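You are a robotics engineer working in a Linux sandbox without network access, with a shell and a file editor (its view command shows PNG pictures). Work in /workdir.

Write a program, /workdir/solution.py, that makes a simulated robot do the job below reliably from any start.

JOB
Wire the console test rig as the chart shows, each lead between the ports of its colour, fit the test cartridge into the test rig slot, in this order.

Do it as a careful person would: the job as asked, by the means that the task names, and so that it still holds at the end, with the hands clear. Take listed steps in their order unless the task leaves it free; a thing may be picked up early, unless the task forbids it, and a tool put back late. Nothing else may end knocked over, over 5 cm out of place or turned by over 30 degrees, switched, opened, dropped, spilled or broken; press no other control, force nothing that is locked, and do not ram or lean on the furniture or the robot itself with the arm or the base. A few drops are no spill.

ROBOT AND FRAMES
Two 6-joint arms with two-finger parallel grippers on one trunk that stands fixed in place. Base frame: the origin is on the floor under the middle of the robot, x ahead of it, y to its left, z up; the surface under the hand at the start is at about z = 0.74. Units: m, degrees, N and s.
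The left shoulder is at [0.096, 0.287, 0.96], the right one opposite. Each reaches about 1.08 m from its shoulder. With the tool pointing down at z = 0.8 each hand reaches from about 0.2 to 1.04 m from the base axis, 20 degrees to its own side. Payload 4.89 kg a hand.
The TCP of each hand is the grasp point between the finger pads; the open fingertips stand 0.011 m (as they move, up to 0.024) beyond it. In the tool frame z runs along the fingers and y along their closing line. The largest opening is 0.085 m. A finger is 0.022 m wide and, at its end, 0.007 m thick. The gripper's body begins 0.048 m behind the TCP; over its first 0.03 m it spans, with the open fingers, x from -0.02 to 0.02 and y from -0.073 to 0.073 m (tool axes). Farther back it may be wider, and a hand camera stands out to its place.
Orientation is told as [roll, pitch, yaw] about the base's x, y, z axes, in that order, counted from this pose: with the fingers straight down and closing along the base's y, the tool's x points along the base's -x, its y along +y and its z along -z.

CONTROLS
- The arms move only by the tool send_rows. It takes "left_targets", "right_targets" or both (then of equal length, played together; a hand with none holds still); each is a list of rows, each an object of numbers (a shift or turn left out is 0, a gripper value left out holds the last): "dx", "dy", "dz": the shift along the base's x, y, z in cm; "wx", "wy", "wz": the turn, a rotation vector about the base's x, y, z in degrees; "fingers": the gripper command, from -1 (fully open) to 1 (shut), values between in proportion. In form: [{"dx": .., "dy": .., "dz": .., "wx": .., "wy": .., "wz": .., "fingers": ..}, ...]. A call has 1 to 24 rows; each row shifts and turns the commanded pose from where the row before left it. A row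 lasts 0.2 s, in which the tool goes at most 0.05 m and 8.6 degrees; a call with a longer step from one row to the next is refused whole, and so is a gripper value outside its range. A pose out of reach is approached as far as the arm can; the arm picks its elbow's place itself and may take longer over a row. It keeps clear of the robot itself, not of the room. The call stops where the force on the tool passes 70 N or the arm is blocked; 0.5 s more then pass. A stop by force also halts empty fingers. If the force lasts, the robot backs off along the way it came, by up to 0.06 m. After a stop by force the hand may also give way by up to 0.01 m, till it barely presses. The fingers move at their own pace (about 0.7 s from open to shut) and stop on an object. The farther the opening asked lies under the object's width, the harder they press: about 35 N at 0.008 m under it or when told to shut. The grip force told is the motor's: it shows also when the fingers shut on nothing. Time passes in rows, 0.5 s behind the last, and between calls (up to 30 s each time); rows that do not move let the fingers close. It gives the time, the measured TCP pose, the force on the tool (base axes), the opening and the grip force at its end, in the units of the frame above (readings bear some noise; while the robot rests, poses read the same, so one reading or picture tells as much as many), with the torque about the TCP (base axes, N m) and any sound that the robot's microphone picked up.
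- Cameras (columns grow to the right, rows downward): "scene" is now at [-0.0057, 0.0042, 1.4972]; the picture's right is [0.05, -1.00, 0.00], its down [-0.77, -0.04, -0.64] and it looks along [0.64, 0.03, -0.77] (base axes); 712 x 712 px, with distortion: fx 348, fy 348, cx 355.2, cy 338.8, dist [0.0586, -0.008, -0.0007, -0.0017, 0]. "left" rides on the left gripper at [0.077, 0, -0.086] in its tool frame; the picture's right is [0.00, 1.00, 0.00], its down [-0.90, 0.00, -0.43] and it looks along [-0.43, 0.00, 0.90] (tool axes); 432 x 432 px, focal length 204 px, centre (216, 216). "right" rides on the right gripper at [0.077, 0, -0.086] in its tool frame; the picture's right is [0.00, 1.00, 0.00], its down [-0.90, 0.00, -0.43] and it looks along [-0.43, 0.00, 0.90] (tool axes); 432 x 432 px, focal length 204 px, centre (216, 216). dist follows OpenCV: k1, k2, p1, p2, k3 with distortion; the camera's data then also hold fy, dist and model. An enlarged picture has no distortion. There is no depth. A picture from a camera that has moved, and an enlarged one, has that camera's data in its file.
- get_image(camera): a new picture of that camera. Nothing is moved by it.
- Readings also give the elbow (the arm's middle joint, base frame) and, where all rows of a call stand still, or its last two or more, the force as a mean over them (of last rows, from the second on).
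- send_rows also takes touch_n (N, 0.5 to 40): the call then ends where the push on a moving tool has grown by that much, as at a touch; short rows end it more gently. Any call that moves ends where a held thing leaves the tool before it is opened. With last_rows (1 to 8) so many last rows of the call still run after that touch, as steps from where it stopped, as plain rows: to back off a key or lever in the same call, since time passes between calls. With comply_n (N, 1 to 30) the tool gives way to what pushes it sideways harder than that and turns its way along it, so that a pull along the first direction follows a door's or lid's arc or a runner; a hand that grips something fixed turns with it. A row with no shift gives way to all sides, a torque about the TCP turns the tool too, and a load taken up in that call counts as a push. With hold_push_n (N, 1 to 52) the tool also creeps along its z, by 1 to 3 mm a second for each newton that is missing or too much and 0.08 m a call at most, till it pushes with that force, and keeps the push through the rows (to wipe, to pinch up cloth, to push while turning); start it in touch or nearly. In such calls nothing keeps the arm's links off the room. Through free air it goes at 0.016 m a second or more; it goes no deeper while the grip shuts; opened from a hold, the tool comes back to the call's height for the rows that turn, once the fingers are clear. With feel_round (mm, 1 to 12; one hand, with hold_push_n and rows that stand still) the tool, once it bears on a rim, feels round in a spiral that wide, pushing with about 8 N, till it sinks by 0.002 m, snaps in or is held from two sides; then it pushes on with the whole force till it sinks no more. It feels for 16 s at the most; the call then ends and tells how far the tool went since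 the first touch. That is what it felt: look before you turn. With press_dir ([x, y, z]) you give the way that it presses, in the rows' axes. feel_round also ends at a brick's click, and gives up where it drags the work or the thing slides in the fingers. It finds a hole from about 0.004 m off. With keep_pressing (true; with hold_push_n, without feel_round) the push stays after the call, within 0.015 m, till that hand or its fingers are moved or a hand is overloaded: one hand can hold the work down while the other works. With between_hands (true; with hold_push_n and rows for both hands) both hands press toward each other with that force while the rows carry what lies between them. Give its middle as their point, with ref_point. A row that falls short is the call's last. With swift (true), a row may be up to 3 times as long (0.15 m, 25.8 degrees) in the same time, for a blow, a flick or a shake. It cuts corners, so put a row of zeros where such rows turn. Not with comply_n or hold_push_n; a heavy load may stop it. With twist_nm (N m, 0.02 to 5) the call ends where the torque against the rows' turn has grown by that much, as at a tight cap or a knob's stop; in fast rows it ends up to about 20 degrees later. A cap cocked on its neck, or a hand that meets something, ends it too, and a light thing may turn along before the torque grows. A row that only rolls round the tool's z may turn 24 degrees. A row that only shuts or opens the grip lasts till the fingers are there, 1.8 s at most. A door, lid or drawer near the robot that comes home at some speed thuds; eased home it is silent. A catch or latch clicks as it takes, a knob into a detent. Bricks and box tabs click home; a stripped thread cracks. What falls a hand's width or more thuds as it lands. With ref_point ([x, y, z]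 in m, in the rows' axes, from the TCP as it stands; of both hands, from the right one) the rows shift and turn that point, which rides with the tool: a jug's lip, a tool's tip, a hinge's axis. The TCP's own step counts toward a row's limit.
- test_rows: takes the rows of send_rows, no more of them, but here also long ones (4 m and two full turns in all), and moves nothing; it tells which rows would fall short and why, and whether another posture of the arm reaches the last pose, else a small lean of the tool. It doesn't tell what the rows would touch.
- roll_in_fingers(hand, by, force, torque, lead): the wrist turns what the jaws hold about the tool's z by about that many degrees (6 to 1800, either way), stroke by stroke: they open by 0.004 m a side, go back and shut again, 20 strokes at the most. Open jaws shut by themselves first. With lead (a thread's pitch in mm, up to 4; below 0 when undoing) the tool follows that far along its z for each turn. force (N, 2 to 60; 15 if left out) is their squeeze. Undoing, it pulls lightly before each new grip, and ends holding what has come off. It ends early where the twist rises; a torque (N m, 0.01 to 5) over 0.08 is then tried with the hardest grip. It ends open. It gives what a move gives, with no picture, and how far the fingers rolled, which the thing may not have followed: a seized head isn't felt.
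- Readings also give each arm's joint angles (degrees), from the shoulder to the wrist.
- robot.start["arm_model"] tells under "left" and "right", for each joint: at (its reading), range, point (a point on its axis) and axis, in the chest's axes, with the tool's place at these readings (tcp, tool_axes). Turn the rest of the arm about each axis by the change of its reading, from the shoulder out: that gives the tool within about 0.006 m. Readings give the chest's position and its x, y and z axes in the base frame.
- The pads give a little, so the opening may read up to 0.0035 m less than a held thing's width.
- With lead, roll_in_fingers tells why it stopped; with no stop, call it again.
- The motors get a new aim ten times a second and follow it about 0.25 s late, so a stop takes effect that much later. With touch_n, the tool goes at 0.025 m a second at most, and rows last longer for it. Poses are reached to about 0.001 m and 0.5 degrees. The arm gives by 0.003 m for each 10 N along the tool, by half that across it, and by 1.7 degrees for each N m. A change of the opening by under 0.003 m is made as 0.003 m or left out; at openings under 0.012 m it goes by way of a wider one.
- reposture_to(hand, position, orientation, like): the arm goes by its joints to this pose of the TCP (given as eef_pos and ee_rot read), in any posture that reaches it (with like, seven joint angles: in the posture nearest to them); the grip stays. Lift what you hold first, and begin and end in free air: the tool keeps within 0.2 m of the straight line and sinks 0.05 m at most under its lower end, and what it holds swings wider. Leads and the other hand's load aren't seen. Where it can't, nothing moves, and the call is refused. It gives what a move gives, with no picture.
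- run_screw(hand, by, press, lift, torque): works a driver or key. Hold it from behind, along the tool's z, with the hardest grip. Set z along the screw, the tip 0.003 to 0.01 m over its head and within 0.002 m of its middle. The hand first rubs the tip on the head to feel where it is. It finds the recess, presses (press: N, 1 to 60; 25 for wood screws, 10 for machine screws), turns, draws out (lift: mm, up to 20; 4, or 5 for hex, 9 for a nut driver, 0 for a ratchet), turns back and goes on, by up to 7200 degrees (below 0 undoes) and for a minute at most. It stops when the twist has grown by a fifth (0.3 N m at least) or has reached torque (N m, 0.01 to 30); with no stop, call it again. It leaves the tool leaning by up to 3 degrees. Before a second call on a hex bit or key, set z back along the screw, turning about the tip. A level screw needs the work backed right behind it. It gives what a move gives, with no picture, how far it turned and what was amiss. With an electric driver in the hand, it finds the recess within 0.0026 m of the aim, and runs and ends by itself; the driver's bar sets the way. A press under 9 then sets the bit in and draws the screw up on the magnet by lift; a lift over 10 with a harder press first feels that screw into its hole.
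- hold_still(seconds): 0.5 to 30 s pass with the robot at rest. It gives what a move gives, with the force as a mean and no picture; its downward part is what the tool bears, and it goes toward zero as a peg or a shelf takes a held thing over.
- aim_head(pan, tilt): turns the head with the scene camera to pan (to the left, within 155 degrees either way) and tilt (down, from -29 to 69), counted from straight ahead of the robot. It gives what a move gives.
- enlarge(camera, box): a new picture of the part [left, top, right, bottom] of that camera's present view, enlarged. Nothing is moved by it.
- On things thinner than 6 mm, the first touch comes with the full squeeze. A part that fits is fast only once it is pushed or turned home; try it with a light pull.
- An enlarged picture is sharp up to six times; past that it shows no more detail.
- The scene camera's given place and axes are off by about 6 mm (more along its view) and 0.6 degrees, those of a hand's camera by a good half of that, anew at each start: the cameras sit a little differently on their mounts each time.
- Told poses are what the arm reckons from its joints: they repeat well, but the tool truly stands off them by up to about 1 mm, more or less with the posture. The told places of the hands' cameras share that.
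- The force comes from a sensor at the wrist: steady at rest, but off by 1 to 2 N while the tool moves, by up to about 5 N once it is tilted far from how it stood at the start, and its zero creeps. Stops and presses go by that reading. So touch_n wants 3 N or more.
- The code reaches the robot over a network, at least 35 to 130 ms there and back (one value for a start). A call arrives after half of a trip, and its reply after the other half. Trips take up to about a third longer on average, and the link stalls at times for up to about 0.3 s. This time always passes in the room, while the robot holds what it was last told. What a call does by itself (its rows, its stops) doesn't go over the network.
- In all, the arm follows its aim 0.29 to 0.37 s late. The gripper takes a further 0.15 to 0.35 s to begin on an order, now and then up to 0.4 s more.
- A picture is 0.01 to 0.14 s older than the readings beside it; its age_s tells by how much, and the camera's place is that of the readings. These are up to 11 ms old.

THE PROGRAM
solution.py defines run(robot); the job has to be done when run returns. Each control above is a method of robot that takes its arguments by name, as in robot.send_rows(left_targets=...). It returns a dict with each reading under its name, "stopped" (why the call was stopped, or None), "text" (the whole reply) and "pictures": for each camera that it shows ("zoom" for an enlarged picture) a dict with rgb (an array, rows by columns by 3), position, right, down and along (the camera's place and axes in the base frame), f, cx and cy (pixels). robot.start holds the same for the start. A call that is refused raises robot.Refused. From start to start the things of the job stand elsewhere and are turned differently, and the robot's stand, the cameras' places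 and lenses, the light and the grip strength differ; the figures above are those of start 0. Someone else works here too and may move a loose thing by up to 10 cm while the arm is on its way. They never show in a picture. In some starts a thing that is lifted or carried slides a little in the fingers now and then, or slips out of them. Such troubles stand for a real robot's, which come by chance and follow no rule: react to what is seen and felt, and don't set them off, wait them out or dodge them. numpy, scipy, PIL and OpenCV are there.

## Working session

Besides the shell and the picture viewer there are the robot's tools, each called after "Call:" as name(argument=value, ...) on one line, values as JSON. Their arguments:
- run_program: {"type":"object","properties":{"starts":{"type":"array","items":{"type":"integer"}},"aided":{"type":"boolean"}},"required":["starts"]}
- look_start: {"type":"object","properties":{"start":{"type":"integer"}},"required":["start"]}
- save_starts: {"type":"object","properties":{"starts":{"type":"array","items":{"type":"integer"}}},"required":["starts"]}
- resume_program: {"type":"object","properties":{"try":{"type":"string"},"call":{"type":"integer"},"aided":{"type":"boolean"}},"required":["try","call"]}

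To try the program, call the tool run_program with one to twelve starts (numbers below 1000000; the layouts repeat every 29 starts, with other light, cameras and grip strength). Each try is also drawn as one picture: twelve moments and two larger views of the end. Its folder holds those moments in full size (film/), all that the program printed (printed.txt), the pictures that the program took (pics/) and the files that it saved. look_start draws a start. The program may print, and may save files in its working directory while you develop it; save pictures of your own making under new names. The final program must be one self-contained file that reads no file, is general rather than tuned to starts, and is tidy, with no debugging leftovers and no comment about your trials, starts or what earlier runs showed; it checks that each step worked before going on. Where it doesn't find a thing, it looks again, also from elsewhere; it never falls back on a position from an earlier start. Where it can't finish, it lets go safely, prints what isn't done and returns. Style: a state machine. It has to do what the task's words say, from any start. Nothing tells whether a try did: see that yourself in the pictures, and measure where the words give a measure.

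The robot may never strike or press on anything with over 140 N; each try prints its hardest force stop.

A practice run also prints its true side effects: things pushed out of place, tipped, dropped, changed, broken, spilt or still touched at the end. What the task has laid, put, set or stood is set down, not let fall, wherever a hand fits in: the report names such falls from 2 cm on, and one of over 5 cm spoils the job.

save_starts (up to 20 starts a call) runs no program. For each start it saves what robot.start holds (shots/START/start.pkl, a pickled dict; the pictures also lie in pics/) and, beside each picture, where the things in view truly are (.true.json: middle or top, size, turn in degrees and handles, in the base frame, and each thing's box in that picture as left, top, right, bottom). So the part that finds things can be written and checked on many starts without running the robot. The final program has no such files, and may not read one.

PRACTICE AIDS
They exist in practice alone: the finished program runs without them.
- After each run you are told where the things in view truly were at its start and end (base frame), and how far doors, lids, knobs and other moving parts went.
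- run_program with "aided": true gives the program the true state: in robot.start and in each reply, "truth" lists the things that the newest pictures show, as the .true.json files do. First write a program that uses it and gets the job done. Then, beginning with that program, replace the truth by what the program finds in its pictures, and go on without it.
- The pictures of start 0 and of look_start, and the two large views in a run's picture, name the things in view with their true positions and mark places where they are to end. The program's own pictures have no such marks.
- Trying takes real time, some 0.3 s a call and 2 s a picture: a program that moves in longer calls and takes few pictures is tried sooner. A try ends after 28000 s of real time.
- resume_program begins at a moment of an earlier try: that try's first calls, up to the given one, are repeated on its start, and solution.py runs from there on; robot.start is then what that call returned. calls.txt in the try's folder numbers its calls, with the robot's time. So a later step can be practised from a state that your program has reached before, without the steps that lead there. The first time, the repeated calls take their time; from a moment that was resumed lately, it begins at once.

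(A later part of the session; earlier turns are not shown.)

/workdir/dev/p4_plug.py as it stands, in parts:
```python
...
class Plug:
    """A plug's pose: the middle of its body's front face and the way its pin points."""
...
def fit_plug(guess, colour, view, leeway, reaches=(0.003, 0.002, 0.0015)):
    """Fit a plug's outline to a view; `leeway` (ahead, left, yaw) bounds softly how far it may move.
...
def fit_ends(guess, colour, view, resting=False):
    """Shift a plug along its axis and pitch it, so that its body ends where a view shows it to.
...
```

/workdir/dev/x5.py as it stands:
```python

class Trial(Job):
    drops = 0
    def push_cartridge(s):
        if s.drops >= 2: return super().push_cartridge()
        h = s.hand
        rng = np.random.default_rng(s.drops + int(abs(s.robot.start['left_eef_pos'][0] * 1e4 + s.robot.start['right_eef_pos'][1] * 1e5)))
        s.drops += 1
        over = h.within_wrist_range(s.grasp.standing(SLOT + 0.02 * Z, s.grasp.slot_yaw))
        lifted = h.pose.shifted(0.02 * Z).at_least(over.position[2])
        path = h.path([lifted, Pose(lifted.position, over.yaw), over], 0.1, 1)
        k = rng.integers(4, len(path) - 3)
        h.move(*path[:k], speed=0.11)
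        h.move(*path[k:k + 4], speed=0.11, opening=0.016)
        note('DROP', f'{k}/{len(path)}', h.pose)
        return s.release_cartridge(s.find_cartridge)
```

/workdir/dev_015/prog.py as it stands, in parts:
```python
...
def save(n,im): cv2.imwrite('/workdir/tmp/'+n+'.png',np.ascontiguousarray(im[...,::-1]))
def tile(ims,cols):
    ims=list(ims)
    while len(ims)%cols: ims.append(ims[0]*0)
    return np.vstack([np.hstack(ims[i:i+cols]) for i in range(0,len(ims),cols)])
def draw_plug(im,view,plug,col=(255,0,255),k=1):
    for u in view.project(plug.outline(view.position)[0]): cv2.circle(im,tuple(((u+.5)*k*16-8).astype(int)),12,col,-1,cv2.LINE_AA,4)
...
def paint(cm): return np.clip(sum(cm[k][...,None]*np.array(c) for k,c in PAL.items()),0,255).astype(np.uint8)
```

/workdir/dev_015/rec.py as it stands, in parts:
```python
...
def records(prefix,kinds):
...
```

Call:
run_program(starts=[2,3,7,10,11,12,14,15,16,17,18,19], aided=true)

```text
start 2: the program ran to its end; ended at 551 s after 316 calls; force stops 0; side effects: none; picture: runs/018_start2/film.png
truly, at the start (base frame, m): patch lead middle [0.597, 0.512, 0.743]; power plug middle [0.688, 0.541, 0.746], turned -85.0 degrees; power plug middle [0.692, 0.499, 0.746], turned -85.0 degrees; patch lead middle [0.606, 0.604, 0.743]; phono plug middle [0.698, 0.628, 0.746], turned -88.0 degrees; phono plug middle [0.7, 0.586, 0.746], turned -88.0 degrees; patch lead middle [0.896, 0.516, 0.743]; phono plug middle [0.991, 0.516, 0.746], turned -103.0 degrees; phono plug middle [0.982, 0.475, 0.746], turned -103.0 degrees; patch lead middle [0.551, -0.465, 0.743]; phono plug middle [0.644, -0.442, 0.746], turned -88.0 degrees; phono plug middle [0.645, -0.483, 0.746], turned -88.0 degrees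; patch lead middle [0.713, -0.468, 0.743]; monitor plug middle [0.807, -0.444, 0.746], turned -118.0 degrees; monitor plug middle [0.787, -0.481, 0.746], turned -118.0 degrees; test cartridge middle [0.733, 0.428, 0.785], turned 0.0 degrees
truly, at the end (base frame, m): patch lead middle [0.598, 0.292, 0.775]; power plug middle [0.689, 0.241, 0.783], turned -90.0 degrees; power plug middle [0.689, 0.333, 0.784], turned 101.0 degrees; patch lead middle [0.61, 0.005, 0.763]; phono plug middle [0.688, 0.091, 0.784], turned -89.0 degrees; phono plug middle [0.688, -0.082, 0.784], turned -91.0 degrees; patch lead middle [0.607, 0.09, 0.771]; phono plug middle [0.689, 0.18, 0.784], turned -89.0 degrees; phono plug middle [0.688, 0.008, 0.784], turned -91.0 degrees; patch lead middle [0.612, 0.058, 0.774]; phono plug middle [0.688, -0.037, 0.784], turned -92.0 degrees; phono plug middle [0.689, 0.136, 0.784], turned 90.0 degrees; patch lead middle [0.606, -0.212, 0.764]; monitor plug middle [0.69, -0.136, 0.784], turned -90.0 degrees; monitor plug middle [0.69, -0.249, 0.784], turned -91.0 degrees; test cartridge middle [0.757, 0.166, 0.847], turned -90.0 degrees
Done: the rig is wired and the cartridge is fitted.
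{'survey': 1, 'find_plug': 10, 'take_plug': 10, 'push_plug': 10, 'find_cartridge': 3}

start 3: the program ran to its end; ended at 667 s after 371 calls; force stops 0; side effects: none; picture: runs/018_start3/film.png
truly, at the start (base frame, m): patch lead middle [0.438, 0.438, 0.743]; power plug middle [0.534, 0.436, 0.746], turned -104.0 degrees; power plug middle [0.524, 0.395, 0.746], turned -104.0 degrees; patch lead middle [0.497, 0.507, 0.743]; phono plug middle [0.59, 0.526, 0.746], turned -92.0 degrees; phono plug middle [0.589, 0.484, 0.746], turned -92.0 degrees; patch lead middle [0.742, 0.358, 0.746]; phono plug middle [0.793, 0.338, 0.746], turned -79.0 degrees; phono plug middle [0.8, 0.297, 0.746], turned -79.0 degrees; patch lead middle [0.485, -0.556, 0.743]; phono plug middle [0.575, -0.524, 0.746], turned -83.0 degrees; phono plug middle [0.58, -0.566, 0.746], turned -83.0 degrees; patch lead middle [0.628, -0.609, 0.743]; monitor plug middle [0.704, -0.548, 0.746], turned -64.0 degrees; monitor plug middle [0.723, -0.586, 0.746], turned -64.0 degrees; test cartridge middle [0.641, 0.339, 0.785], turned 1.0 degrees
truly, at the end (base frame, m): patch lead middle [0.513, 0.196, 0.762]; power plug middle [0.6, 0.243, 0.784], turned -89.0 degrees; power plug middle [0.602, 0.152, 0.783], turned -89.0 degrees; patch lead middle [0.53, -0.087, 0.762]; phono plug middle [0.606, 0.001, 0.784], turned -88.0 degrees; phono plug middle [0.61, -0.171, 0.784], turned -90.0 degrees; patch lead middle [0.53, 0.012, 0.766]; phono plug middle [0.604, 0.091, 0.784], turned -88.0 degrees; phono plug middle [0.607, -0.081, 0.784], turned -89.0 degrees; patch lead middle [0.572, -0.046, 0.786]; phono plug middle [0.608, -0.126, 0.784], turned -89.0 degrees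; phono plug middle [0.604, 0.046, 0.784], turned -89.0 degrees; patch lead middle [0.542, -0.269, 0.776]; monitor plug middle [0.616, -0.338, 0.784], turned -89.0 degrees; monitor plug middle [0.613, -0.225, 0.784], turned -89.0 degrees; test cartridge middle [0.673, 0.078, 0.847], turned -88.0 degrees
Done: the rig is wired and the cartridge is fitted.
{'survey': 1, 'find_plug': 11, 'take_plug': 10, 'push_plug': 13, 'unplug': 1, 'find_cartridge': 3}

start 7: the program ran to its end; ended at 564 s after 319 calls; force stops 0; side effects: none; picture: runs/018_start7/film.png
truly, at the start (base frame, m): patch lead middle [0.563, 0.428, 0.743]; power plug middle [0.658, 0.441, 0.746], turned -95.0 degrees; power plug middle [0.654, 0.399, 0.746], turned -95.0 degrees; patch lead middle [0.556, 0.501, 0.743]; phono plug middle [0.648, 0.522, 0.746], turned -90.0 degrees; phono plug middle [0.648, 0.48, 0.746], turned -90.0 degrees; patch lead middle [0.796, 0.46, 0.743]; phono plug middle [0.886, 0.489, 0.746], turned -85.0 degrees; phono plug middle [0.89, 0.447, 0.746], turned -85.0 degrees; patch lead middle [0.542, -0.559, 0.745]; phono plug middle [0.635, -0.538, 0.746], turned -88.0 degrees; phono plug middle [0.636, -0.571, 0.746], turned -90.0 degrees; patch lead middle [0.615, -0.58, 0.743]; monitor plug middle [0.713, -0.573, 0.746], turned -98.0 degrees; monitor plug middle [0.706, -0.614, 0.746], turned -97.0 degrees; test cartridge middle [0.711, 0.318, 0.785], turned -1.0 degrees
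truly, at the end (base frame, m): patch lead middle [0.576, 0.18, 0.762]; power plug middle [0.665, 0.223, 0.784], turned -91.0 degrees; power plug middle [0.663, 0.132, 0.783], turned -91.0 degrees; patch lead middle [0.594, -0.103, 0.77]; phono plug middle [0.656, -0.191, 0.784], turned -93.0 degrees; phono plug middle [0.66, -0.019, 0.784], turned -90.0 degrees; patch lead middle [0.582, -0.014, 0.763]; phono plug middle [0.662, 0.071, 0.784], turned -91.0 degrees; phono plug middle [0.658, -0.101, 0.784], turned -92.0 degrees; patch lead middle [0.602, -0.049, 0.764]; phono plug middle [0.657, -0.146, 0.784], turned -92.0 degrees; phono plug middle [0.66, 0.027, 0.784], turned -92.0 degrees; patch lead middle [0.567, -0.299, 0.763]; monitor plug middle [0.657, -0.245, 0.784], turned -91.0 degrees; monitor plug middle [0.655, -0.358, 0.784], turned -91.0 degrees; test cartridge middle [0.73, 0.055, 0.847], turned -91.0 degrees
Done: the rig is wired and the cartridge is fitted.
{'survey': 1, 'find_plug': 11, 'take_plug': 10, 'push_plug': 10, 'find_cartridge': 3}

start 10: the program ran to its end; ended at 639 s after 381 calls; force stops 0; side effects: none; picture: runs/018_start10/film.png
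truly, at the start (base frame, m): patch lead middle [0.603, 0.562, 0.743]; power plug middle [0.694, 0.596, 0.746], turned -87.0 degrees; power plug middle [0.696, 0.554, 0.746], turned -87.0 degrees; patch lead middle [0.45, 0.624, 0.743]; phono plug middle [0.545, 0.62, 0.746], turned -105.0 degrees; phono plug middle [0.534, 0.579, 0.746], turned -105.0 degrees; patch lead middle [0.759, 0.451, 0.751]; phono plug middle [0.84, 0.499, 0.746], turned -72.0 degrees; phono plug middle [0.853, 0.459, 0.746], turned -72.0 degrees; patch lead middle [0.489, -0.434, 0.743]; phono plug middle [0.583, -0.418, 0.746], turned -93.0 degrees; phono plug middle [0.581, -0.46, 0.746], turned -93.0 degrees; patch lead middle [0.579, -0.505, 0.743]; monitor plug middle [0.676, -0.492, 0.746], turned -95.0 degrees; monitor plug middle [0.672, -0.534, 0.746], turned -95.0 degrees; test cartridge middle [0.659, 0.431, 0.785], turned -4.0 degrees
truly, at the end (base frame, m): patch lead middle [0.517, 0.296, 0.762]; power plug middle [0.609, 0.34, 0.784], turned -95.0 degrees; power plug middle [0.602, 0.248, 0.784], turned -95.0 degrees; patch lead middle [0.506, 0.018, 0.763]; phono plug middle [0.59, 0.098, 0.784], turned -93.0 degrees; phono plug middle [0.577, -0.074, 0.784], turned -95.0 degrees; patch lead middle [0.511, 0.108, 0.768]; phono plug middle [0.597, 0.188, 0.784], turned -94.0 degrees; phono plug middle [0.584, 0.016, 0.784], turned -95.0 degrees; patch lead middle [0.507, 0.063, 0.764]; phono plug middle [0.594, 0.143, 0.783], turned -93.0 degrees; phono plug middle [0.581, -0.029, 0.784], turned -95.0 degrees; patch lead middle [0.507, -0.166, 0.773]; monitor plug middle [0.567, -0.241, 0.784], turned -95.0 degrees; monitor plug middle [0.576, -0.128, 0.784], turned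 -94.0 degrees; test cartridge middle [0.665, 0.168, 0.847], turned -94.0 degrees
Done: the rig is wired and the cartridge is fitted.
{'survey': 1, 'find_plug': 10, 'take_plug': 10, 'push_plug': 11, 'find_cartridge': 5, 'stand_cartridge': 2}

start 11: the program ran to its end; ended at 532 s after 317 calls; force stops 0; side effects: none; picture: runs/018_start11/film.png
truly, at the start (base frame, m): patch lead middle [0.478, 0.557, 0.745]; power plug middle [0.559, 0.62, 0.746], turned -62.0 degrees; power plug middle [0.574, 0.555, 0.746], turned -75.0 degrees; patch lead middle [0.545, 0.613, 0.743]; phono plug middle [0.638, 0.629, 0.746], turned -94.0 degrees; phono plug middle [0.637, 0.587, 0.746], turned -91.0 degrees; patch lead middle [0.771, 0.462, 0.747]; phono plug middle [0.821, 0.459, 0.746], turned -60.0 degrees; phono plug middle [0.842, 0.423, 0.746], turned -60.0 degrees; patch lead middle [0.454, -0.459, 0.743]; phono plug middle [0.541, -0.419, 0.746], turned -75.0 degrees; phono plug middle [0.548, -0.459, 0.746], turned -80.0 degrees; patch lead middle [0.465, -0.523, 0.743]; monitor plug middle [0.561, -0.511, 0.746], turned -94.0 degrees; monitor plug middle [0.559, -0.552, 0.746], turned -95.0 degrees; test cartridge middle [0.666, 0.445, 0.785], turned -4.0 degrees
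truly, at the end (base frame, m): patch lead middle [0.525, 0.313, 0.762]; power plug middle [0.616, 0.353, 0.784], turned -94.0 degrees; power plug middle [0.611, 0.261, 0.783], turned -94.0 degrees; patch lead middle [0.518, 0.03, 0.761]; phono plug middle [0.601, 0.111, 0.784], turned -93.0 degrees; phono plug middle [0.59, -0.061, 0.784], turned -95.0 degrees; patch lead middle [0.527, 0.129, 0.766]; phono plug middle [0.607, 0.201, 0.784], turned -93.0 degrees; phono plug middle [0.596, 0.029, 0.784], turned -94.0 degrees; patch lead middle [0.559, 0.073, 0.774]; phono plug middle [0.593, -0.016, 0.783], turned -94.0 degrees; phono plug middle [0.604, 0.157, 0.784], turned -96.0 degrees; patch lead middle [0.495, -0.161, 0.782]; monitor plug middle [0.582, -0.228, 0.784], turned -94.0 degrees; monitor plug middle [0.589, -0.115, 0.784], turned 88.0 degrees; test cartridge middle [0.674, 0.182, 0.848], turned -94.0 degrees
Done: the rig is wired and the cartridge is fitted.
{'survey': 1, 'find_plug': 10, 'take_plug': 10, 'push_plug': 10, 'find_cartridge': 3}

start 12: the program ran to its end; ended at 651 s after 389 calls; force stops 0; side effects: none; picture: runs/018_start12/film.png
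truly, at the start (base frame, m): patch lead middle [0.396, 0.481, 0.741]; power plug middle [0.47, 0.542, 0.746], turned -63.0 degrees; power plug middle [0.489, 0.505, 0.746], turned -63.0 degrees; patch lead middle [0.49, 0.599, 0.743]; phono plug middle [0.581, 0.626, 0.746], turned -86.0 degrees; phono plug middle [0.584, 0.584, 0.746], turned -86.0 degrees; patch lead middle [0.803, 0.447, 0.743]; phono plug middle [0.884, 0.497, 0.746], turned -71.0 degrees; phono plug middle [0.898, 0.458, 0.746], turned -71.0 degrees; patch lead middle [0.442, -0.425, 0.743]; phono plug middle [0.536, -0.413, 0.746], turned -95.0 degrees; phono plug middle [0.532, -0.455, 0.746], turned -95.0 degrees; patch lead middle [0.595, -0.471, 0.743]; monitor plug middle [0.691, -0.442, 0.746], turned -96.0 degrees; monitor plug middle [0.687, -0.483, 0.746], turned -96.0 degrees; test cartridge middle [0.651, 0.437, 0.785], turned 1.0 degrees
truly, at the end (base frame, m): patch lead middle [0.521, 0.294, 0.763]; power plug middle [0.609, 0.342, 0.784], turned -90.0 degrees; power plug middle [0.611, 0.25, 0.784], turned -90.0 degrees; patch lead middle [0.535, 0.012, 0.763]; phono plug middle [0.612, 0.099, 0.784], turned -88.0 degrees; phono plug middle [0.615, -0.073, 0.784], turned -90.0 degrees; patch lead middle [0.531, 0.096, 0.775]; phono plug middle [0.611, 0.189, 0.784], turned -88.0 degrees; phono plug middle [0.613, 0.017, 0.784], turned -90.0 degrees; patch lead middle [0.537, 0.066, 0.77]; phono plug middle [0.614, -0.028, 0.784], turned -91.0 degrees; phono plug middle [0.612, 0.144, 0.783], turned 90.0 degrees; patch lead middle [0.529, -0.176, 0.772]; monitor plug middle [0.619, -0.24, 0.784], turned -90.0 degrees; monitor plug middle [0.618, -0.127, 0.784], turned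 91.0 degrees; test cartridge middle [0.68, 0.176, 0.847], turned -89.0 degrees
Done: the rig is wired and the cartridge is fitted.
{'survey': 1, 'find_plug': 15, 'take_plug': 15, 'push_plug': 10, 'put_down': 5, 'find_cartridge': 3}

start 14: the program ran to its end; ended at 623 s after 348 calls; force stops 0; side effects: none; picture: runs/018_start14/film.png
truly, at the start (base frame, m): patch lead middle [0.52, 0.381, 0.743]; power plug middle [0.598, 0.435, 0.746], turned -68.0 degrees; power plug middle [0.614, 0.396, 0.746], turned -68.0 degrees; patch lead middle [0.494, 0.511, 0.743]; phono plug middle [0.588, 0.526, 0.746], turned -94.0 degrees; phono plug middle [0.585, 0.484, 0.746], turned -94.0 degrees; patch lead middle [0.756, 0.505, 0.743]; phono plug middle [0.85, 0.491, 0.746], turned -111.0 degrees; phono plug middle [0.836, 0.452, 0.746], turned -111.0 degrees; patch lead middle [0.542, -0.585, 0.743]; phono plug middle [0.628, -0.542, 0.746], turned -76.0 degrees; phono plug middle [0.638, -0.583, 0.746], turned -76.0 degrees; patch lead middle [0.64, -0.541, 0.743]; monitor plug middle [0.727, -0.586, 0.746], turned -105.0 degrees; test cartridge middle [0.619, 0.318, 0.785], turned 2.0 degrees; test rig slot middle [0.651, 0.056, 0.823], turned -88.0 degrees
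truly, at the end (base frame, m): patch lead middle [0.53, 0.195, 0.767]; power plug middle [0.581, 0.13, 0.784], turned -89.0 degrees; power plug middle [0.579, 0.221, 0.784], turned -89.0 degrees; patch lead middle [0.509, -0.109, 0.762]; phono plug middle [0.585, -0.021, 0.784], turned -88.0 degrees; phono plug middle [0.589, -0.193, 0.784], turned -90.0 degrees; patch lead middle [0.505, -0.02, 0.766]; phono plug middle [0.582, 0.069, 0.784], turned -87.0 degrees; phono plug middle [0.587, -0.103, 0.784], turned -89.0 degrees; patch lead middle [0.544, -0.061, 0.775]; phono plug middle [0.588, -0.148, 0.784], turned -88.0 degrees; phono plug middle [0.583, 0.025, 0.784], turned -90.0 degrees; patch lead middle [0.506, -0.307, 0.763]; monitor plug middle [0.593, -0.247, 0.784], turned -88.0 degrees; monitor plug middle [0.596, -0.36, 0.784], turned -89.0 degrees; test cartridge middle [0.652, 0.056, 0.847], turned -89.0 degrees
Done: the rig is wired and the cartridge is fitted.
{'survey': 1, 'find_plug': 12, 'take_plug': 12, 'push_plug': 10, 'put_down': 2, 'find_cartridge': 3}

start 15: the program ran to its end; ended at 665 s after 373 calls; force stops 0; side effects: none; picture: runs/018_start15/film.png
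truly, at the start (base frame, m): patch lead middle [0.611, 0.549, 0.743]; power plug middle [0.707, 0.541, 0.746], turned -108.0 degrees; power plug middle [0.694, 0.501, 0.746], turned -108.0 degrees; patch lead middle [0.614, 0.61, 0.743]; phono plug middle [0.708, 0.625, 0.746], turned -93.0 degrees; phono plug middle [0.706, 0.583, 0.746], turned -93.0 degrees; patch lead middle [0.841, 0.49, 0.743]; phono plug middle [0.929, 0.485, 0.746], turned -93.0 degrees; phono plug middle [0.927, 0.444, 0.746], turned -93.0 degrees; patch lead middle [0.715, -0.48, 0.743]; phono plug middle [0.807, -0.456, 0.746], turned -88.0 degrees; phono plug middle [0.808, -0.498, 0.746], turned -88.0 degrees; patch lead middle [0.509, -0.54, 0.742]; monitor plug middle [0.602, -0.507, 0.746], turned -83.0 degrees; monitor plug middle [0.607, -0.549, 0.746], turned -83.0 degrees; test cartridge middle [0.76, 0.431, 0.785], turned 1.0 degrees
truly, at the end (base frame, m): patch lead middle [0.631, 0.288, 0.762]; power plug middle [0.719, 0.336, 0.784], turned -89.0 degrees; power plug middle [0.72, 0.244, 0.783], turned -90.0 degrees; patch lead middle [0.646, 0.006, 0.762]; phono plug middle [0.722, 0.093, 0.784], turned -89.0 degrees; phono plug middle [0.725, -0.079, 0.784], turned -90.0 degrees; patch lead middle [0.644, 0.101, 0.765]; phono plug middle [0.721, 0.183, 0.784], turned -88.0 degrees; phono plug middle [0.724, 0.011, 0.784], turned -90.0 degrees; patch lead middle [0.688, 0.05, 0.778]; phono plug middle [0.724, -0.034, 0.784], turned -89.0 degrees; phono plug middle [0.722, 0.139, 0.784], turned -90.0 degrees; patch lead middle [0.638, -0.186, 0.78]; monitor plug middle [0.73, -0.246, 0.784], turned -89.0 degrees; monitor plug middle [0.728, -0.133, 0.784], turned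 92.0 degrees; test cartridge middle [0.79, 0.17, 0.847], turned -89.0 degrees
Done: the rig is wired and the cartridge is fitted.
{'survey': 1, 'find_plug': 10, 'take_plug': 10, 'push_plug': 10, 'find_cartridge': 5, 'stand_cartridge': 2}

start 16: the program ran to its end; ended at 574 s after 329 calls; force stops 0; side effects: none; picture: runs/018_start16/film.png
truly, at the start (base frame, m): patch lead middle [0.63, 0.471, 0.743]; power plug middle [0.721, 0.5, 0.746], turned -85.0 degrees; power plug middle [0.725, 0.458, 0.746], turned -85.0 degrees; patch lead middle [0.606, 0.551, 0.743]; phono plug middle [0.698, 0.572, 0.746], turned -90.0 degrees; phono plug middle [0.698, 0.53, 0.746], turned -90.0 degrees; patch lead middle [0.912, 0.33, 0.743]; phono plug middle [0.986, 0.39, 0.746], turned -64.0 degrees; phono plug middle [1.004, 0.352, 0.746], turned -64.0 degrees; patch lead middle [0.612, -0.544, 0.743]; phono plug middle [0.707, -0.534, 0.746], turned -96.0 degrees; phono plug middle [0.702, -0.576, 0.746], turned -96.0 degrees; patch lead middle [0.689, -0.592, 0.744]; monitor plug middle [0.778, -0.562, 0.746], turned -76.0 degrees; monitor plug middle [0.788, -0.603, 0.746], turned -76.0 degrees; test cartridge middle [0.746, 0.391, 0.785], turned -1.0 degrees
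truly, at the end (base frame, m): patch lead middle [0.613, 0.258, 0.773]; power plug middle [0.701, 0.205, 0.784], turned -91.0 degrees; power plug middle [0.702, 0.297, 0.784], turned 90.0 degrees; patch lead middle [0.619, -0.031, 0.763]; phono plug middle [0.699, 0.054, 0.784], turned -90.0 degrees; phono plug middle [0.697, -0.118, 0.784], turned -92.0 degrees; patch lead middle [0.621, 0.063, 0.789]; phono plug middle [0.698, -0.028, 0.784], turned -91.0 degrees; phono plug middle [0.7, 0.144, 0.784], turned 91.0 degrees; patch lead middle [0.622, 0.015, 0.789]; phono plug middle [0.697, -0.073, 0.783], turned -90.0 degrees; phono plug middle [0.699, 0.1, 0.784], turned -92.0 degrees; patch lead middle [0.608, -0.225, 0.785]; monitor plug middle [0.698, -0.285, 0.784], turned -91.0 degrees; monitor plug middle [0.699, -0.172, 0.784], turned 90.0 degrees; test cartridge middle [0.769, 0.129, 0.847], turned -91.0 degrees
Done: the rig is wired and the cartridge is fitted.
{'survey': 1, 'find_plug': 10, 'take_plug': 10, 'push_plug': 11, 'find_cartridge': 3}

start 17: the program ran to its end; ended at 614 s after 356 calls; force stops 0; side effects: none; picture: runs/018_start17/film.png
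truly, at the start (base frame, m): patch lead middle [0.435, 0.333, 0.743]; power plug middle [0.511, 0.391, 0.746], turned -66.0 degrees; power plug middle [0.529, 0.353, 0.746], turned -66.0 degrees; patch lead middle [0.44, 0.454, 0.743]; phono plug middle [0.533, 0.475, 0.746], turned -90.0 degrees; phono plug middle [0.533, 0.433, 0.746], turned -90.0 degrees; patch lead middle [0.737, 0.31, 0.743]; phono plug middle [0.81, 0.286, 0.746], turned -94.0 degrees; phono plug middle [0.807, 0.244, 0.746], turned -94.0 degrees; patch lead middle [0.403, -0.632, 0.743]; phono plug middle [0.489, -0.591, 0.746], turned -77.0 degrees; phono plug middle [0.499, -0.632, 0.746], turned -77.0 degrees; patch lead middle [0.587, -0.712, 0.743]; monitor plug middle [0.653, -0.639, 0.746], turned -54.0 degrees; monitor plug middle [0.677, -0.674, 0.746], turned -54.0 degrees; test cartridge middle [0.624, 0.283, 0.785], turned 0.0 degrees
truly, at the end (base frame, m): patch lead middle [0.493, 0.142, 0.762]; power plug middle [0.581, 0.188, 0.783], turned -90.0 degrees; power plug middle [0.581, 0.096, 0.783], turned -90.0 degrees; patch lead middle [0.503, -0.14, 0.762]; phono plug middle [0.581, -0.054, 0.784], turned -89.0 degrees; phono plug middle [0.581, -0.226, 0.784], turned -92.0 degrees; patch lead middle [0.505, -0.043, 0.764]; phono plug middle [0.581, 0.036, 0.784], turned -89.0 degrees; phono plug middle [0.581, -0.137, 0.784], turned -91.0 degrees; patch lead middle [0.547, -0.097, 0.777]; phono plug middle [0.581, -0.182, 0.784], turned -90.0 degrees; phono plug middle [0.581, -0.009, 0.784], turned -92.0 degrees; patch lead middle [0.495, -0.338, 0.763]; monitor plug middle [0.583, -0.281, 0.784], turned -90.0 degrees; monitor plug middle [0.584, -0.394, 0.784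], turned -90.0 degrees; test cartridge middle [0.65, 0.021, 0.847], turned -90.0 degrees
Done: the rig is wired and the cartridge is fitted.
{'survey': 1, 'find_plug': 10, 'take_plug': 10, 'push_plug': 10, 'find_cartridge': 4, 'stand_cartridge': 1}

start 18: the program ran to its end; ended at 585 s after 338 calls; force stops 0; side effects: none; picture: runs/018_start18/film.png
truly, at the start (base frame, m): patch lead middle [0.607, 0.415, 0.743]; power plug middle [0.694, 0.456, 0.746], turned -77.0 degrees; power plug middle [0.703, 0.415, 0.746], turned -77.0 degrees; patch lead middle [0.674, 0.509, 0.743]; phono plug middle [0.768, 0.527, 0.746], turned -92.0 degrees; phono plug middle [0.766, 0.485, 0.746], turned -92.0 degrees; patch lead middle [0.877, 0.442, 0.743]; phono plug middle [0.967, 0.472, 0.746], turned -84.0 degrees; phono plug middle [0.971, 0.43, 0.746], turned -84.0 degrees; patch lead middle [0.729, -0.588, 0.743]; phono plug middle [0.802, -0.526, 0.746], turned -62.0 degrees; phono plug middle [0.821, -0.563, 0.746], turned -62.0 degrees; patch lead middle [0.779, -0.638, 0.743]; monitor plug middle [0.873, -0.613, 0.746], turned -87.0 degrees; monitor plug middle [0.875, -0.655, 0.746], turned -87.0 degrees; test cartridge middle [0.81, 0.346, 0.785], turned 1.0 degrees
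truly, at the end (base frame, m): patch lead middle [0.68, 0.203, 0.762]; power plug middle [0.768, 0.25, 0.783], turned -89.0 degrees; power plug middle [0.769, 0.158, 0.783], turned -89.0 degrees; patch lead middle [0.695, -0.08, 0.763]; phono plug middle [0.771, 0.008, 0.784], turned -88.0 degrees; phono plug middle [0.774, -0.165, 0.784], turned -90.0 degrees; patch lead middle [0.691, 0.004, 0.77]; phono plug middle [0.77, 0.097, 0.783], turned -87.0 degrees; phono plug middle [0.773, -0.075, 0.784], turned -89.0 degrees; patch lead middle [0.694, -0.026, 0.772]; phono plug middle [0.773, -0.119, 0.784], turned -91.0 degrees; phono plug middle [0.771, 0.053, 0.783], turned 92.0 degrees; patch lead middle [0.737, -0.26, 0.761]; monitor plug middle [0.779, -0.332, 0.784], turned -89.0 degrees; monitor plug middle [0.777, -0.219, 0.784], turned -90.0 degrees; test cartridge middle [0.839, 0.084, 0.847], turned -90.0 degrees
Done: the rig is wired and the cartridge is fitted.
{'survey': 1, 'find_plug': 10, 'take_plug': 10, 'push_plug': 10, 'find_cartridge': 3}

start 19: the program ran to its end; ended at 353 s after 195 calls; force stops 0; side effects: none; picture: runs/018_start19/film.png
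truly, at the start (base frame, m): patch lead middle [0.609, 0.481, 0.743]; power plug middle [0.701, 0.507, 0.746], turned -87.0 degrees; power plug middle [0.703, 0.465, 0.746], turned -87.0 degrees; patch lead middle [0.507, 0.566, 0.742]; phono plug middle [0.602, 0.572, 0.746], turned -99.0 degrees; phono plug middle [0.596, 0.531, 0.746], turned -98.0 degrees; patch lead middle [0.879, 0.478, 0.743]; phono plug middle [0.97, 0.505, 0.746], turned -86.0 degrees; phono plug middle [0.973, 0.463, 0.746], turned -86.0 degrees; patch lead middle [0.617, -0.54, 0.743]; phono plug middle [0.696, -0.486, 0.746], turned -69.0 degrees; phono plug middle [0.712, -0.525, 0.746], turned -69.0 degrees; patch lead middle [0.716, -0.582, 0.743]; monitor plug middle [0.812, -0.564, 0.746], turned -92.0 degrees; monitor plug middle [0.811, -0.606, 0.746], turned -92.0 degrees; test cartridge middle [0.752, 0.379, 0.785], turned -4.0 degrees
truly, at the end (base frame, m): patch lead middle [0.609, 0.481, 0.743]; power plug middle [0.701, 0.507, 0.746], turned -87.0 degrees; power plug middle [0.703, 0.465, 0.746], turned -87.0 degrees; patch lead middle [0.597, -0.034, 0.763]; phono plug middle [0.682, 0.046, 0.783], turned -94.0 degrees; phono plug middle [0.669, -0.125, 0.784], turned -96.0 degrees; patch lead middle [0.879, 0.478, 0.743]; phono plug middle [0.97, 0.505, 0.746], turned -86.0 degrees; phono plug middle [0.973, 0.463, 0.746], turned -86.0 degrees; patch lead middle [0.599, 0.016, 0.76]; phono plug middle [0.673, -0.081, 0.784], turned -94.0 degrees; phono plug middle [0.657, 0.141, 0.747], turned 143.0 degrees; patch lead middle [0.574, -0.223, 0.778]; monitor plug middle [0.659, -0.292, 0.784], turned -95.0 degrees; monitor plug middle [0.668, -0.18, 0.784], turned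 86.0 degrees; test cartridge middle [0.752, 0.379, 0.785], turned -4.0 degrees
Stopped, as the white lead could not be plugged in. Not done: the white lead, the yellow lead, the black lead, the cartridge.
{'survey': 1, 'find_plug': 18, 'take_plug': 18, 'push_plug': 5}
```

```bash
cd /workdir; python3 dev/sum2.py 018
```

```text
--- 018_start2
--- F2 >-284L ok | blu F(-51,-122,y25,r0/24) >-171R ok | red F2 >-117L ok | red F(-87,117,y74,r0/24) >56R ok | whi F2 >-72L ok | whi F(-77,168,y66,r0/24) >102R[2.3,-1.7,p-0.4] ok | yel F2 >-27L ok | yel F(-104,211,y79,r0/24) >147R ok | bla F2 >207L[1.7,-0.2,p-2.6] ok | bla F(-108,480,y76,r0/24) >298R[7.5,-0.2,p-0.5] ok | 247 --- [1.1.] [0.50.50.5] [0.50.50.5] [2.2.] | 256 --- C:[0.0288,0.3943,0.7844]L DROP4/31 | 274 --- C:[0.0291,0.3936,0.7847]L thud STOP:the held thing left the tool; the comma MOVE DROP11/31 | --- C:[0.0292,0.394,0.7849]L ok
--- 018_start3
--- F2 >-284L ok |  56 blu F(-107,-8,y85,r0/24) >-171R RIMFIT MISS[_0.6_0.1_-1.5] >-171R ok | red F2 >-117L ok | red F(-111,117,y81,r0/24) >56R ok | whi F2 >-72L ok | whi F(-101,218,y87,r0/24) >102R ok | 172 yel F2 >-27L MISS[-1.7_0.1_-0.6] >-27L NOPORT ok | 207 yel F0 F(-81,101,y97,r0/0) UNPLUG pop >-27L NOPORT ok | yel F(-100,138,y114,r0/24) >147R ok | bla F2 >207L ok | bla F(-109,447,y79,r0/24) >298R ok | 300 --- [1.51.5] [1.1.1.] [1.1.1.5] [1.1.] | 309 --- C:[0.0284,0.3939,0.7842]L DROP20/31 | 327 --- C:[0.0355,0.3127,0.8511]L DROP7/13 | --- NOSLOT NOSLOT C:[0.0529,0.2059,0.8551]L ok
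--- 018_start7
 34 --- F2^whi | whi F2 >-72L ok | whi F(-89,211,y87,r0/24) >102R ok | blu F2 >-171R ok | blu F(-81,-402,y-71,r0/24) >-284L ok | red F2 >56L ok | red F(-86,286,y74,r0/24) >-117L ok | yel F2 >-27L ok | yel F(-78,208,y72,r0/24) >147R ok | bla F2 >207L ok | bla F(-98,445,y76,r0/24) >298R ok | 247 --- [1.0.5] [1.51.1.] [1.51.1.] [0.51.] | 256 --- C:[0.0295,0.394,0.7846]L DROP22/31 | 274 --- C:[0.0413,0.2752,0.85]L DROP4/11 | --- C:[0.0441,0.2198,0.8474]L ok
--- 018_start10
--- F2 >-284L ok |  56 blu F0 F(-101,1,y89,r0/24) >-171R MISS[-4.6_-0.7_-0.2] >-171R ok | red F2 >-117L ok | red F(-103,115,y78,r0/24) >56R ok | whi F3 >-72L ok | whi F(-97,171,y76,r0/24) >102R ok | yel F2 >-27L ok | yel F(-91,203,y77,r0/24) >147R ok | bla F2 >207L ok | bla F(-46,436,y57,r0/24) >298R ok | 265 --- [0.50.5] [1.1.1.] [1.1.1.] [1.-0.] | 273 --- C:[0.0292,0.3933,0.7853]L DROP17/31 | 290 --- C:[0.0331,0.3806,0.7946]L DROP7/19 | 309 --- C:[0.0403,0.4684,0.7688]L STAND_CARTRIDGE | 329 --- C:[0.0381,0.5216,0.7746]L STAND_CARTRIDGE | 351 --- C:[0.0404,0.5215,0.771]L MISS[_0.0002_-0.0004_0.__] ok
--- 018_start11
--- F2 >-284L ok | blu F(-101,-19,y72,r0/24) >-171R ok | red F2 >-117L ok | red F(-88,114,y74,r0/24) >56R ok | whi F2 >-72L ok | whi F(-102,217,y86,r0/24) >102R ok | yel F2 >-27L ok | yel F(-90,187,y128,r0/24) >147R ok | bla F2 >207L ok | bla F(-68,445,y68,r0/24) >298R ok | 247 --- [1.51.5] [1.52.1.5] [2.2.52.] [2.2.] | 255 --- C:[0.0289,0.3938,0.784]L thud DROP13/31 | 272 --- C:[0.03,0.3938,0.7938]L DROP8/22 | --- C:[0.0329,0.4427,0.7828]L ok
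--- 018_start12
--- F2 >-284L ok | blu F(-102,-46,y83,r0/24) >-171R ok | red F2 >-117L ok | red F(-112,117,y81,r0/24) >56R ok | whi F2 >-72L ok | 142 whi F(-75,179,y66,r0/24) >102R[2.6,-1.7,p-3.0] NOFIT PUT_DOWN | 157 whi F(-86,130,y64,r0/24) >102R NOFIT PUT_DOWN | 172 whi F(-83,128,y63,r0/24) >102R NOFIT PUT_DOWN | 187 whi F(-83,128,y63,r0/24) >102R NOFIT PUT_DOWN | 202 whi F(-82,128,y62,r0/24) >102R[-5.8,-9.1,p-29.3] PUT_DOWN | whi F(-76,137,y63,r0/24) >102R[1.7,-1.2,p-3.2] NOFIT ok | yel F2 >-27L ok | yel F(-92,212,y76,r0/24) >147R ok | bla F2 >207L ok | bla F(-112,445,y80,r0/24) >298R ok | 322 --- [1.51.5] [1.1.51.] [0.51.1.] [1.51.] | 330 --- C:[0.0287,0.394,0.7842]L thud DROP16/31 | 347 --- C:[0.0305,0.3939,0.7941]L DROP14/20 | --- C:[0.0467,0.2173,0.8475]L ok
--- 018_start14
--- F2 thud >-284L ok | blu F(-87,-48,y75,r0/24) >-171R ok | red F2 >-117L ok | red F(-84,116,y73,r0/24) >56R ok | whi F2 >-72L ok | whi F(-150,209,y99,r0/24) >102R ok | yel F2 >-27L ok | yel F(-75,205,y70,r0/24) >147R ok | bla F2 >207L ok | 227 bla F(-34,490,y75,r0/24) >298R[-4.4,5.3,p23.1] PUT_DOWN | 242 bla F(-81,409,y45,r0/24) >298R[-1.8,2.6,p11.8] PUT_DOWN | bla F(-77,404,y40,r0/24) >298R RIMFIT ok | 277 --- [0.50.5] [1.1.1.] [1.1.1.] [0.50.5] | 286 --- C:[0.029,0.394,0.7841]L DROP16/31 | 304 --- C:[0.0307,0.3927,0.7939]L DROP8/20 | --- C:[0.0368,0.3316,0.8505]L ok
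--- 018_start15
--- F2 >-284L ok | blu F(-118,-31,y76,r0/24) >-171R ok | red F2 >-117L[-0.1,-1.7,p-0.9] ok | red F(-88,116,y74,r0/24) >56R ok | whi F2 >-72L ok | whi F(-120,214,y91,r0/24) >102R ok | yel F2 >-27L ok | yel F(-69,213,y81,r0/24) >147R ok | bla F2 >207L ok | bla F(-101,446,y77,r0/24) >298R ok | 247 --- [0.50.5] [-0.0.50.5] [-0.-0.-0.] [-0.-0.] | 256 --- C:[0.028,0.3936,0.7843]L DROP16/31 | 274 --- C:[-0.0389,0.3905,0.7686]L STAND_CARTRIDGE | 302 --- C:[0.042,0.5199,0.7737]L STAND_CARTRIDGE | 324 --- C:[0.042,0.5197,0.7703]L thud DROP16/43 | 345 --- C:[0.0315,0.5063,0.7698]L MISS[-0.0003_0.0003_-0.0012] ok
--- 018_start16
--- F2 >-284L ok | blu F(-46,-15,y58,r0/24) >-171R ok | red F2 >-117L ok | red F(-102,114,y78,r0/24) >56R ok | whi F2 >-72L ok | whi F(-65,218,y77,r0/24) >102R ok | yel F2 >-27L ok | yel F(-55,232,y62,r0/24) >147R ok | bla F2 >207L ok | 227 bla F(-65,451,y65,r0/24) >298R[-0.7,2.1,p-0.1] MISS[-5.9_0.2_-1.5] >298R ok | 257 --- [0.50.5] [1.1.1.] [1.1.51.] [2.1.5] | 266 --- C:[0.0293,0.3937,0.7851]L thud DROP14/31 | 284 --- C:[0.0305,0.3914,0.7941]L thud DROP7/21 | --- C:[0.0334,0.3812,0.7943]L ok
--- 018_start17
 34 --- F0 F0 F0 F0 F0 F(92,-557,y36,r0/24) >-284L ok | blu F(-104,-48,y78,r0/24) >-171R ok | red F2 >-117L ok | red F(-95,112,y75,r0/24) >56R ok | whi F2 >-72L ok | whi F(-78,219,y81,r0/24) >102R ok | yel F2 >-27L ok | yel F(-93,211,y104,r0/24) >147R ok | bla F2 >207L ok | bla F(-102,444,y76,r0/24) >298R ok | 264 --- [1.1.] [1.51.51.] [0.50.50.5] [1.0.5] | 273 --- C:[0.0274,0.3944,0.7846]L DROP17/31 | 291 --- C:[0.0308,0.3758,0.7974]L STAND_CARTRIDGE | 311 --- C:[0.0268,0.5212,0.7704]L DROP32/38 | --- NOSLOT NOSLOT C:[0.0466,0.2147,0.8477]L ok
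--- 018_start18
--- F2 >-284L ok | blu F(-133,-6,y98,r0/24) >-171R ok | red F2 >-117L ok | red F(-84,117,y73,r0/24) >56R ok | 119 whi F0 F0 F0 F0 F0 F0 F2 >-72L ok | whi F(-78,185,y67,r0/24) >102R ok | yel F2 >-27L ok | yel F(-76,205,y70,r0/24) >147R ok | bla F2 >207L ok | bla F(-109,444,y79,r0/24) >298R ok | 266 --- [1.1.] [1.51.51.5] [0.50.50.5] [0.50.5] | 275 --- C:[0.0305,0.3934,0.7838]L thud DROP7/31 | 293 --- C:[0.0315,0.396,0.7928]L DROP23/28 | --- NOSLOT NOSLOT C:[0.0511,0.2145,0.8472]L ok
--- 018_start19
--- F2 >-284L[1.9,-1.8,p0.2] ok | blu F(-99,-44,y70,r0/24) >-171R[2.9,-2.6,p0.3] ok | red F2 >-117L ok | red F(-75,113,y69,r0/24) >56R ok | whi F2 >-72L ok | 142 whi F(-39,159,y57,r0/24) CLOSEFAIL | 146 whi F(-40,159,y59,r0/24) CLOSEFAIL | 150 whi F(-40,159,y58,r0/24) CLOSEFAIL | 154 whi F(-40,159,y58,r0/24) CLOSEFAIL | 158 whi F(-40,159,y58,r0/24) CLOSEFAIL | 162 whi F(-40,159,y59,r0/24) CLOSEFAIL | 166 whi F(-40,159,y58,r0/24) CLOSEFAIL | 170 whi F(-40,159,y58,r0/24) CLOSEFAIL | 174 whi F(-40,159,y58,r0/24) CLOSEFAIL | 178 whi F(-40,159,y58,r0/24) CLOSEFAIL | 182 whi F(-40,159,y58,r0/24) CLOSEFAIL | 186 whi F(-40,159,y58,r0/24) CLOSEFAIL | 190 whi F(-40,159,y58,r0/24) CLOSEFAIL GIVE_UP
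```

```bash
cd /workdir/dev; cat > t14.py <<'E'
from rec import *
R=records('018',('inhand','close','found')); ims=[]
def sel(run,kind,col): return [r for r in R if r['run']=='018_start%d'%run and r['kind']==kind and r['colour']==col]
def add(r,plug=None):
    v=r['view']; im=v.rgb.copy()
    if plug: draw_plug(im,v,plug,(0,255,255))
    ims.extend([cv2.resize(im,(380,380)),cv2.resize(paint(v.colours),(380,380))])
r=sel(19,'close','white')[1]; g=Plug(*r['guess']); add(r,g); print(fit_plug(g,'white',r['view'],(0.003,0.002,4.0)))
for i in (1,4): r=sel(12,'inhand','white')[i]; add(r,Plug(*r['guess']))
r=sel(14,'inhand','black')[1]; add(r,fit_ends(Plug(*r['guess']),'black',r['view']))
add(sel(17,'found','blue')[0]); add(sel(18,'found','white')[0])
save('a',tile(ims,4))
E
python3 t14.py; cd ..; grep spot runs/018_start17/log.txt runs/018_start18/log.txt runs/018_start10/log.txt| cut -c1-100; sed -n '/^ 34 /,/^ 5[0-9] /p' runs/018_start14/log.txt | cut -c1-180
```

```text
(Plug(front=array([-0.0364,  0.1638,  0.746 ]), yaw=np.float64(58.20597814993077), pitch=0.0, score=0.0), np.float64(1.0), np.float64(0.8125))
runs/018_start17/log.txt: 34  51.1 spot blue None
runs/018_start17/log.txt: 34  51.1 spot red [-0.0477  0.5845  0.746 ]
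runs/018_start17/log.txt: 34  51.1 spot white [-0.0911 -0.4776  0.746 ]
runs/018_start17/log.txt: 34  51.1 spot yellow [0.2292 0.3941 0.746 ]
runs/018_start17/log.txt: 34  51.1 spot black [-0.0705  0.5063  0.746 ]
runs/018_start17/log.txt: 40  51.1 spot blue None
runs/018_start17/log.txt: 40  51.1 spot red [-0.0477  0.5845  0.746 ]
runs/018_start17/log.txt: 40  51.1 spot white [-0.0911 -0.4776  0.746 ]
runs/018_start17/log.txt: 40  51.1 spot yellow [0.2293 0.3941 0.746 ]
runs/018_start17/log.txt: 40  51.1 spot black [-0.0705  0.5063  0.746 ]
runs/018_start18/log.txt: 34  51.2 spot blue [ 0.0923 -0.609   0.746 ]
runs/018_start18/log.txt: 34  51.2 spot red [0.0017 0.5396 0.746 ]
runs/018_start18/log.txt: 34  51.2 spot white None
runs/018_start18/log.txt: 34  51.2 spot yellow [0.2085 0.4837 0.746 ]
runs/018_start18/log.txt: 34  51.2 spot black [-0.062   0.4729  0.746 ]
runs/018_start18/log.txt:126 213.5 spot blue [-0.1334 -0.0055  0.746 ]
runs/018_start18/log.txt:126 213.5 spot red [-0.0835  0.1175  0.746 ]
runs/018_start18/log.txt:126 213.5 spot white None
runs/018_start18/log.txt:126 213.5 spot yellow [0.205  0.5262 0.746 ]
runs/018_start18/log.txt:126 213.5 spot black [-0.0726  0.5137  0.746 ]
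runs/018_start10/log.txt: 34  49.6 spot blue [ 0.1252 -0.524   0.746 ]
runs/018_start10/log.txt: 34  49.6 spot red [-0.0905  0.5279  0.746 ]
runs/018_start10/log.txt: 34  49.6 spot white [ 0.0323 -0.4572  0.746 ]
runs/018_start10/log.txt: 34  49.6 spot yellow [0.2311 0.4379 0.746 ]
runs/018_start10/log.txt: 34  49.6 spot black [0.0652 0.5602 0.746 ]
runs/018_start10/log.txt: 65 100.3 spot blue [-0.1001  0.0007  0.746 ]
runs/018_start10/log.txt: 65 100.3 spot red [-0.0904  0.5279  0.746 ]
runs/018_start10/log.txt: 65 100.3 spot white [ 0.0323 -0.4572  0.746 ]
runs/018_start10/log.txt: 65 100.3 spot yellow [0.2313 0.4379 0.746 ]
runs/018_start10/log.txt: 65 100.3 spot black [0.0657 0.5605 0.746 ]
 34  50.5 spot blue [ 0.1285 -0.5174  0.746 ]
 34  50.5 spot red [0.0143 0.5581 0.746 ]
 34  50.5 spot white [ 0.0294 -0.463   0.746 ]
 34  50.5 spot yellow [0.2357 0.5751 0.746 ]
 34  50.5 spot black [0.0248 0.515  0.746 ]
 34  50.5 == choose_lead  
 34  50.5 == find_plug blue 
 36  56.9 found ['(0.137,-0.476,0.7460 y-16 p0.0 s1.06) room 0/24', '(0.124,-0.517,0.7460 y-17 p0.0 s1.06) room 0/24'] None
 36  56.9 == take_plug blue right
 38  59.2 close (0.125,-0.517,0.7462 y-17 p0.7 s1.06) 1 1 err[ 0.2 -0.   0.1] dyaw -0.1 dpitch 0.7 (true 0)
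 40  62.7 settle [ 0.6  1.2 -0.1] [-0.2  0.2 -0. ]
 42  66.5 gripped err[ 0.2 -0.   0.1] dyaw -0.1 dpitch 0.7 (true 0) footing [ 0. 24.] off [-0.6 -0.4  0.6] w 0.0125 hold [-15.8   0.   25.6] 14.8
 42  66.5 == lay_lead blue right
 43  70.5 heard thud
 45  79.7 == check_hold blue right
 47  82.6 inhand moved [0.5 0.  0. ] p 0.2 (-4.4) 1 1 err[-0.   0.1  0. ] dyaw -0.4 dpitch 0.6 (true -5) w 0.0125 port -0.2839 1
 47  82.6 == sight_port blue right
 49  85.9 port [ 0.8 -0.1  0. ]
 49  85.9 == push_plug blue right
 51  89.3 settle [ 0.2 -1.  -0.7] [-0.  -0.2 -0.1]
```

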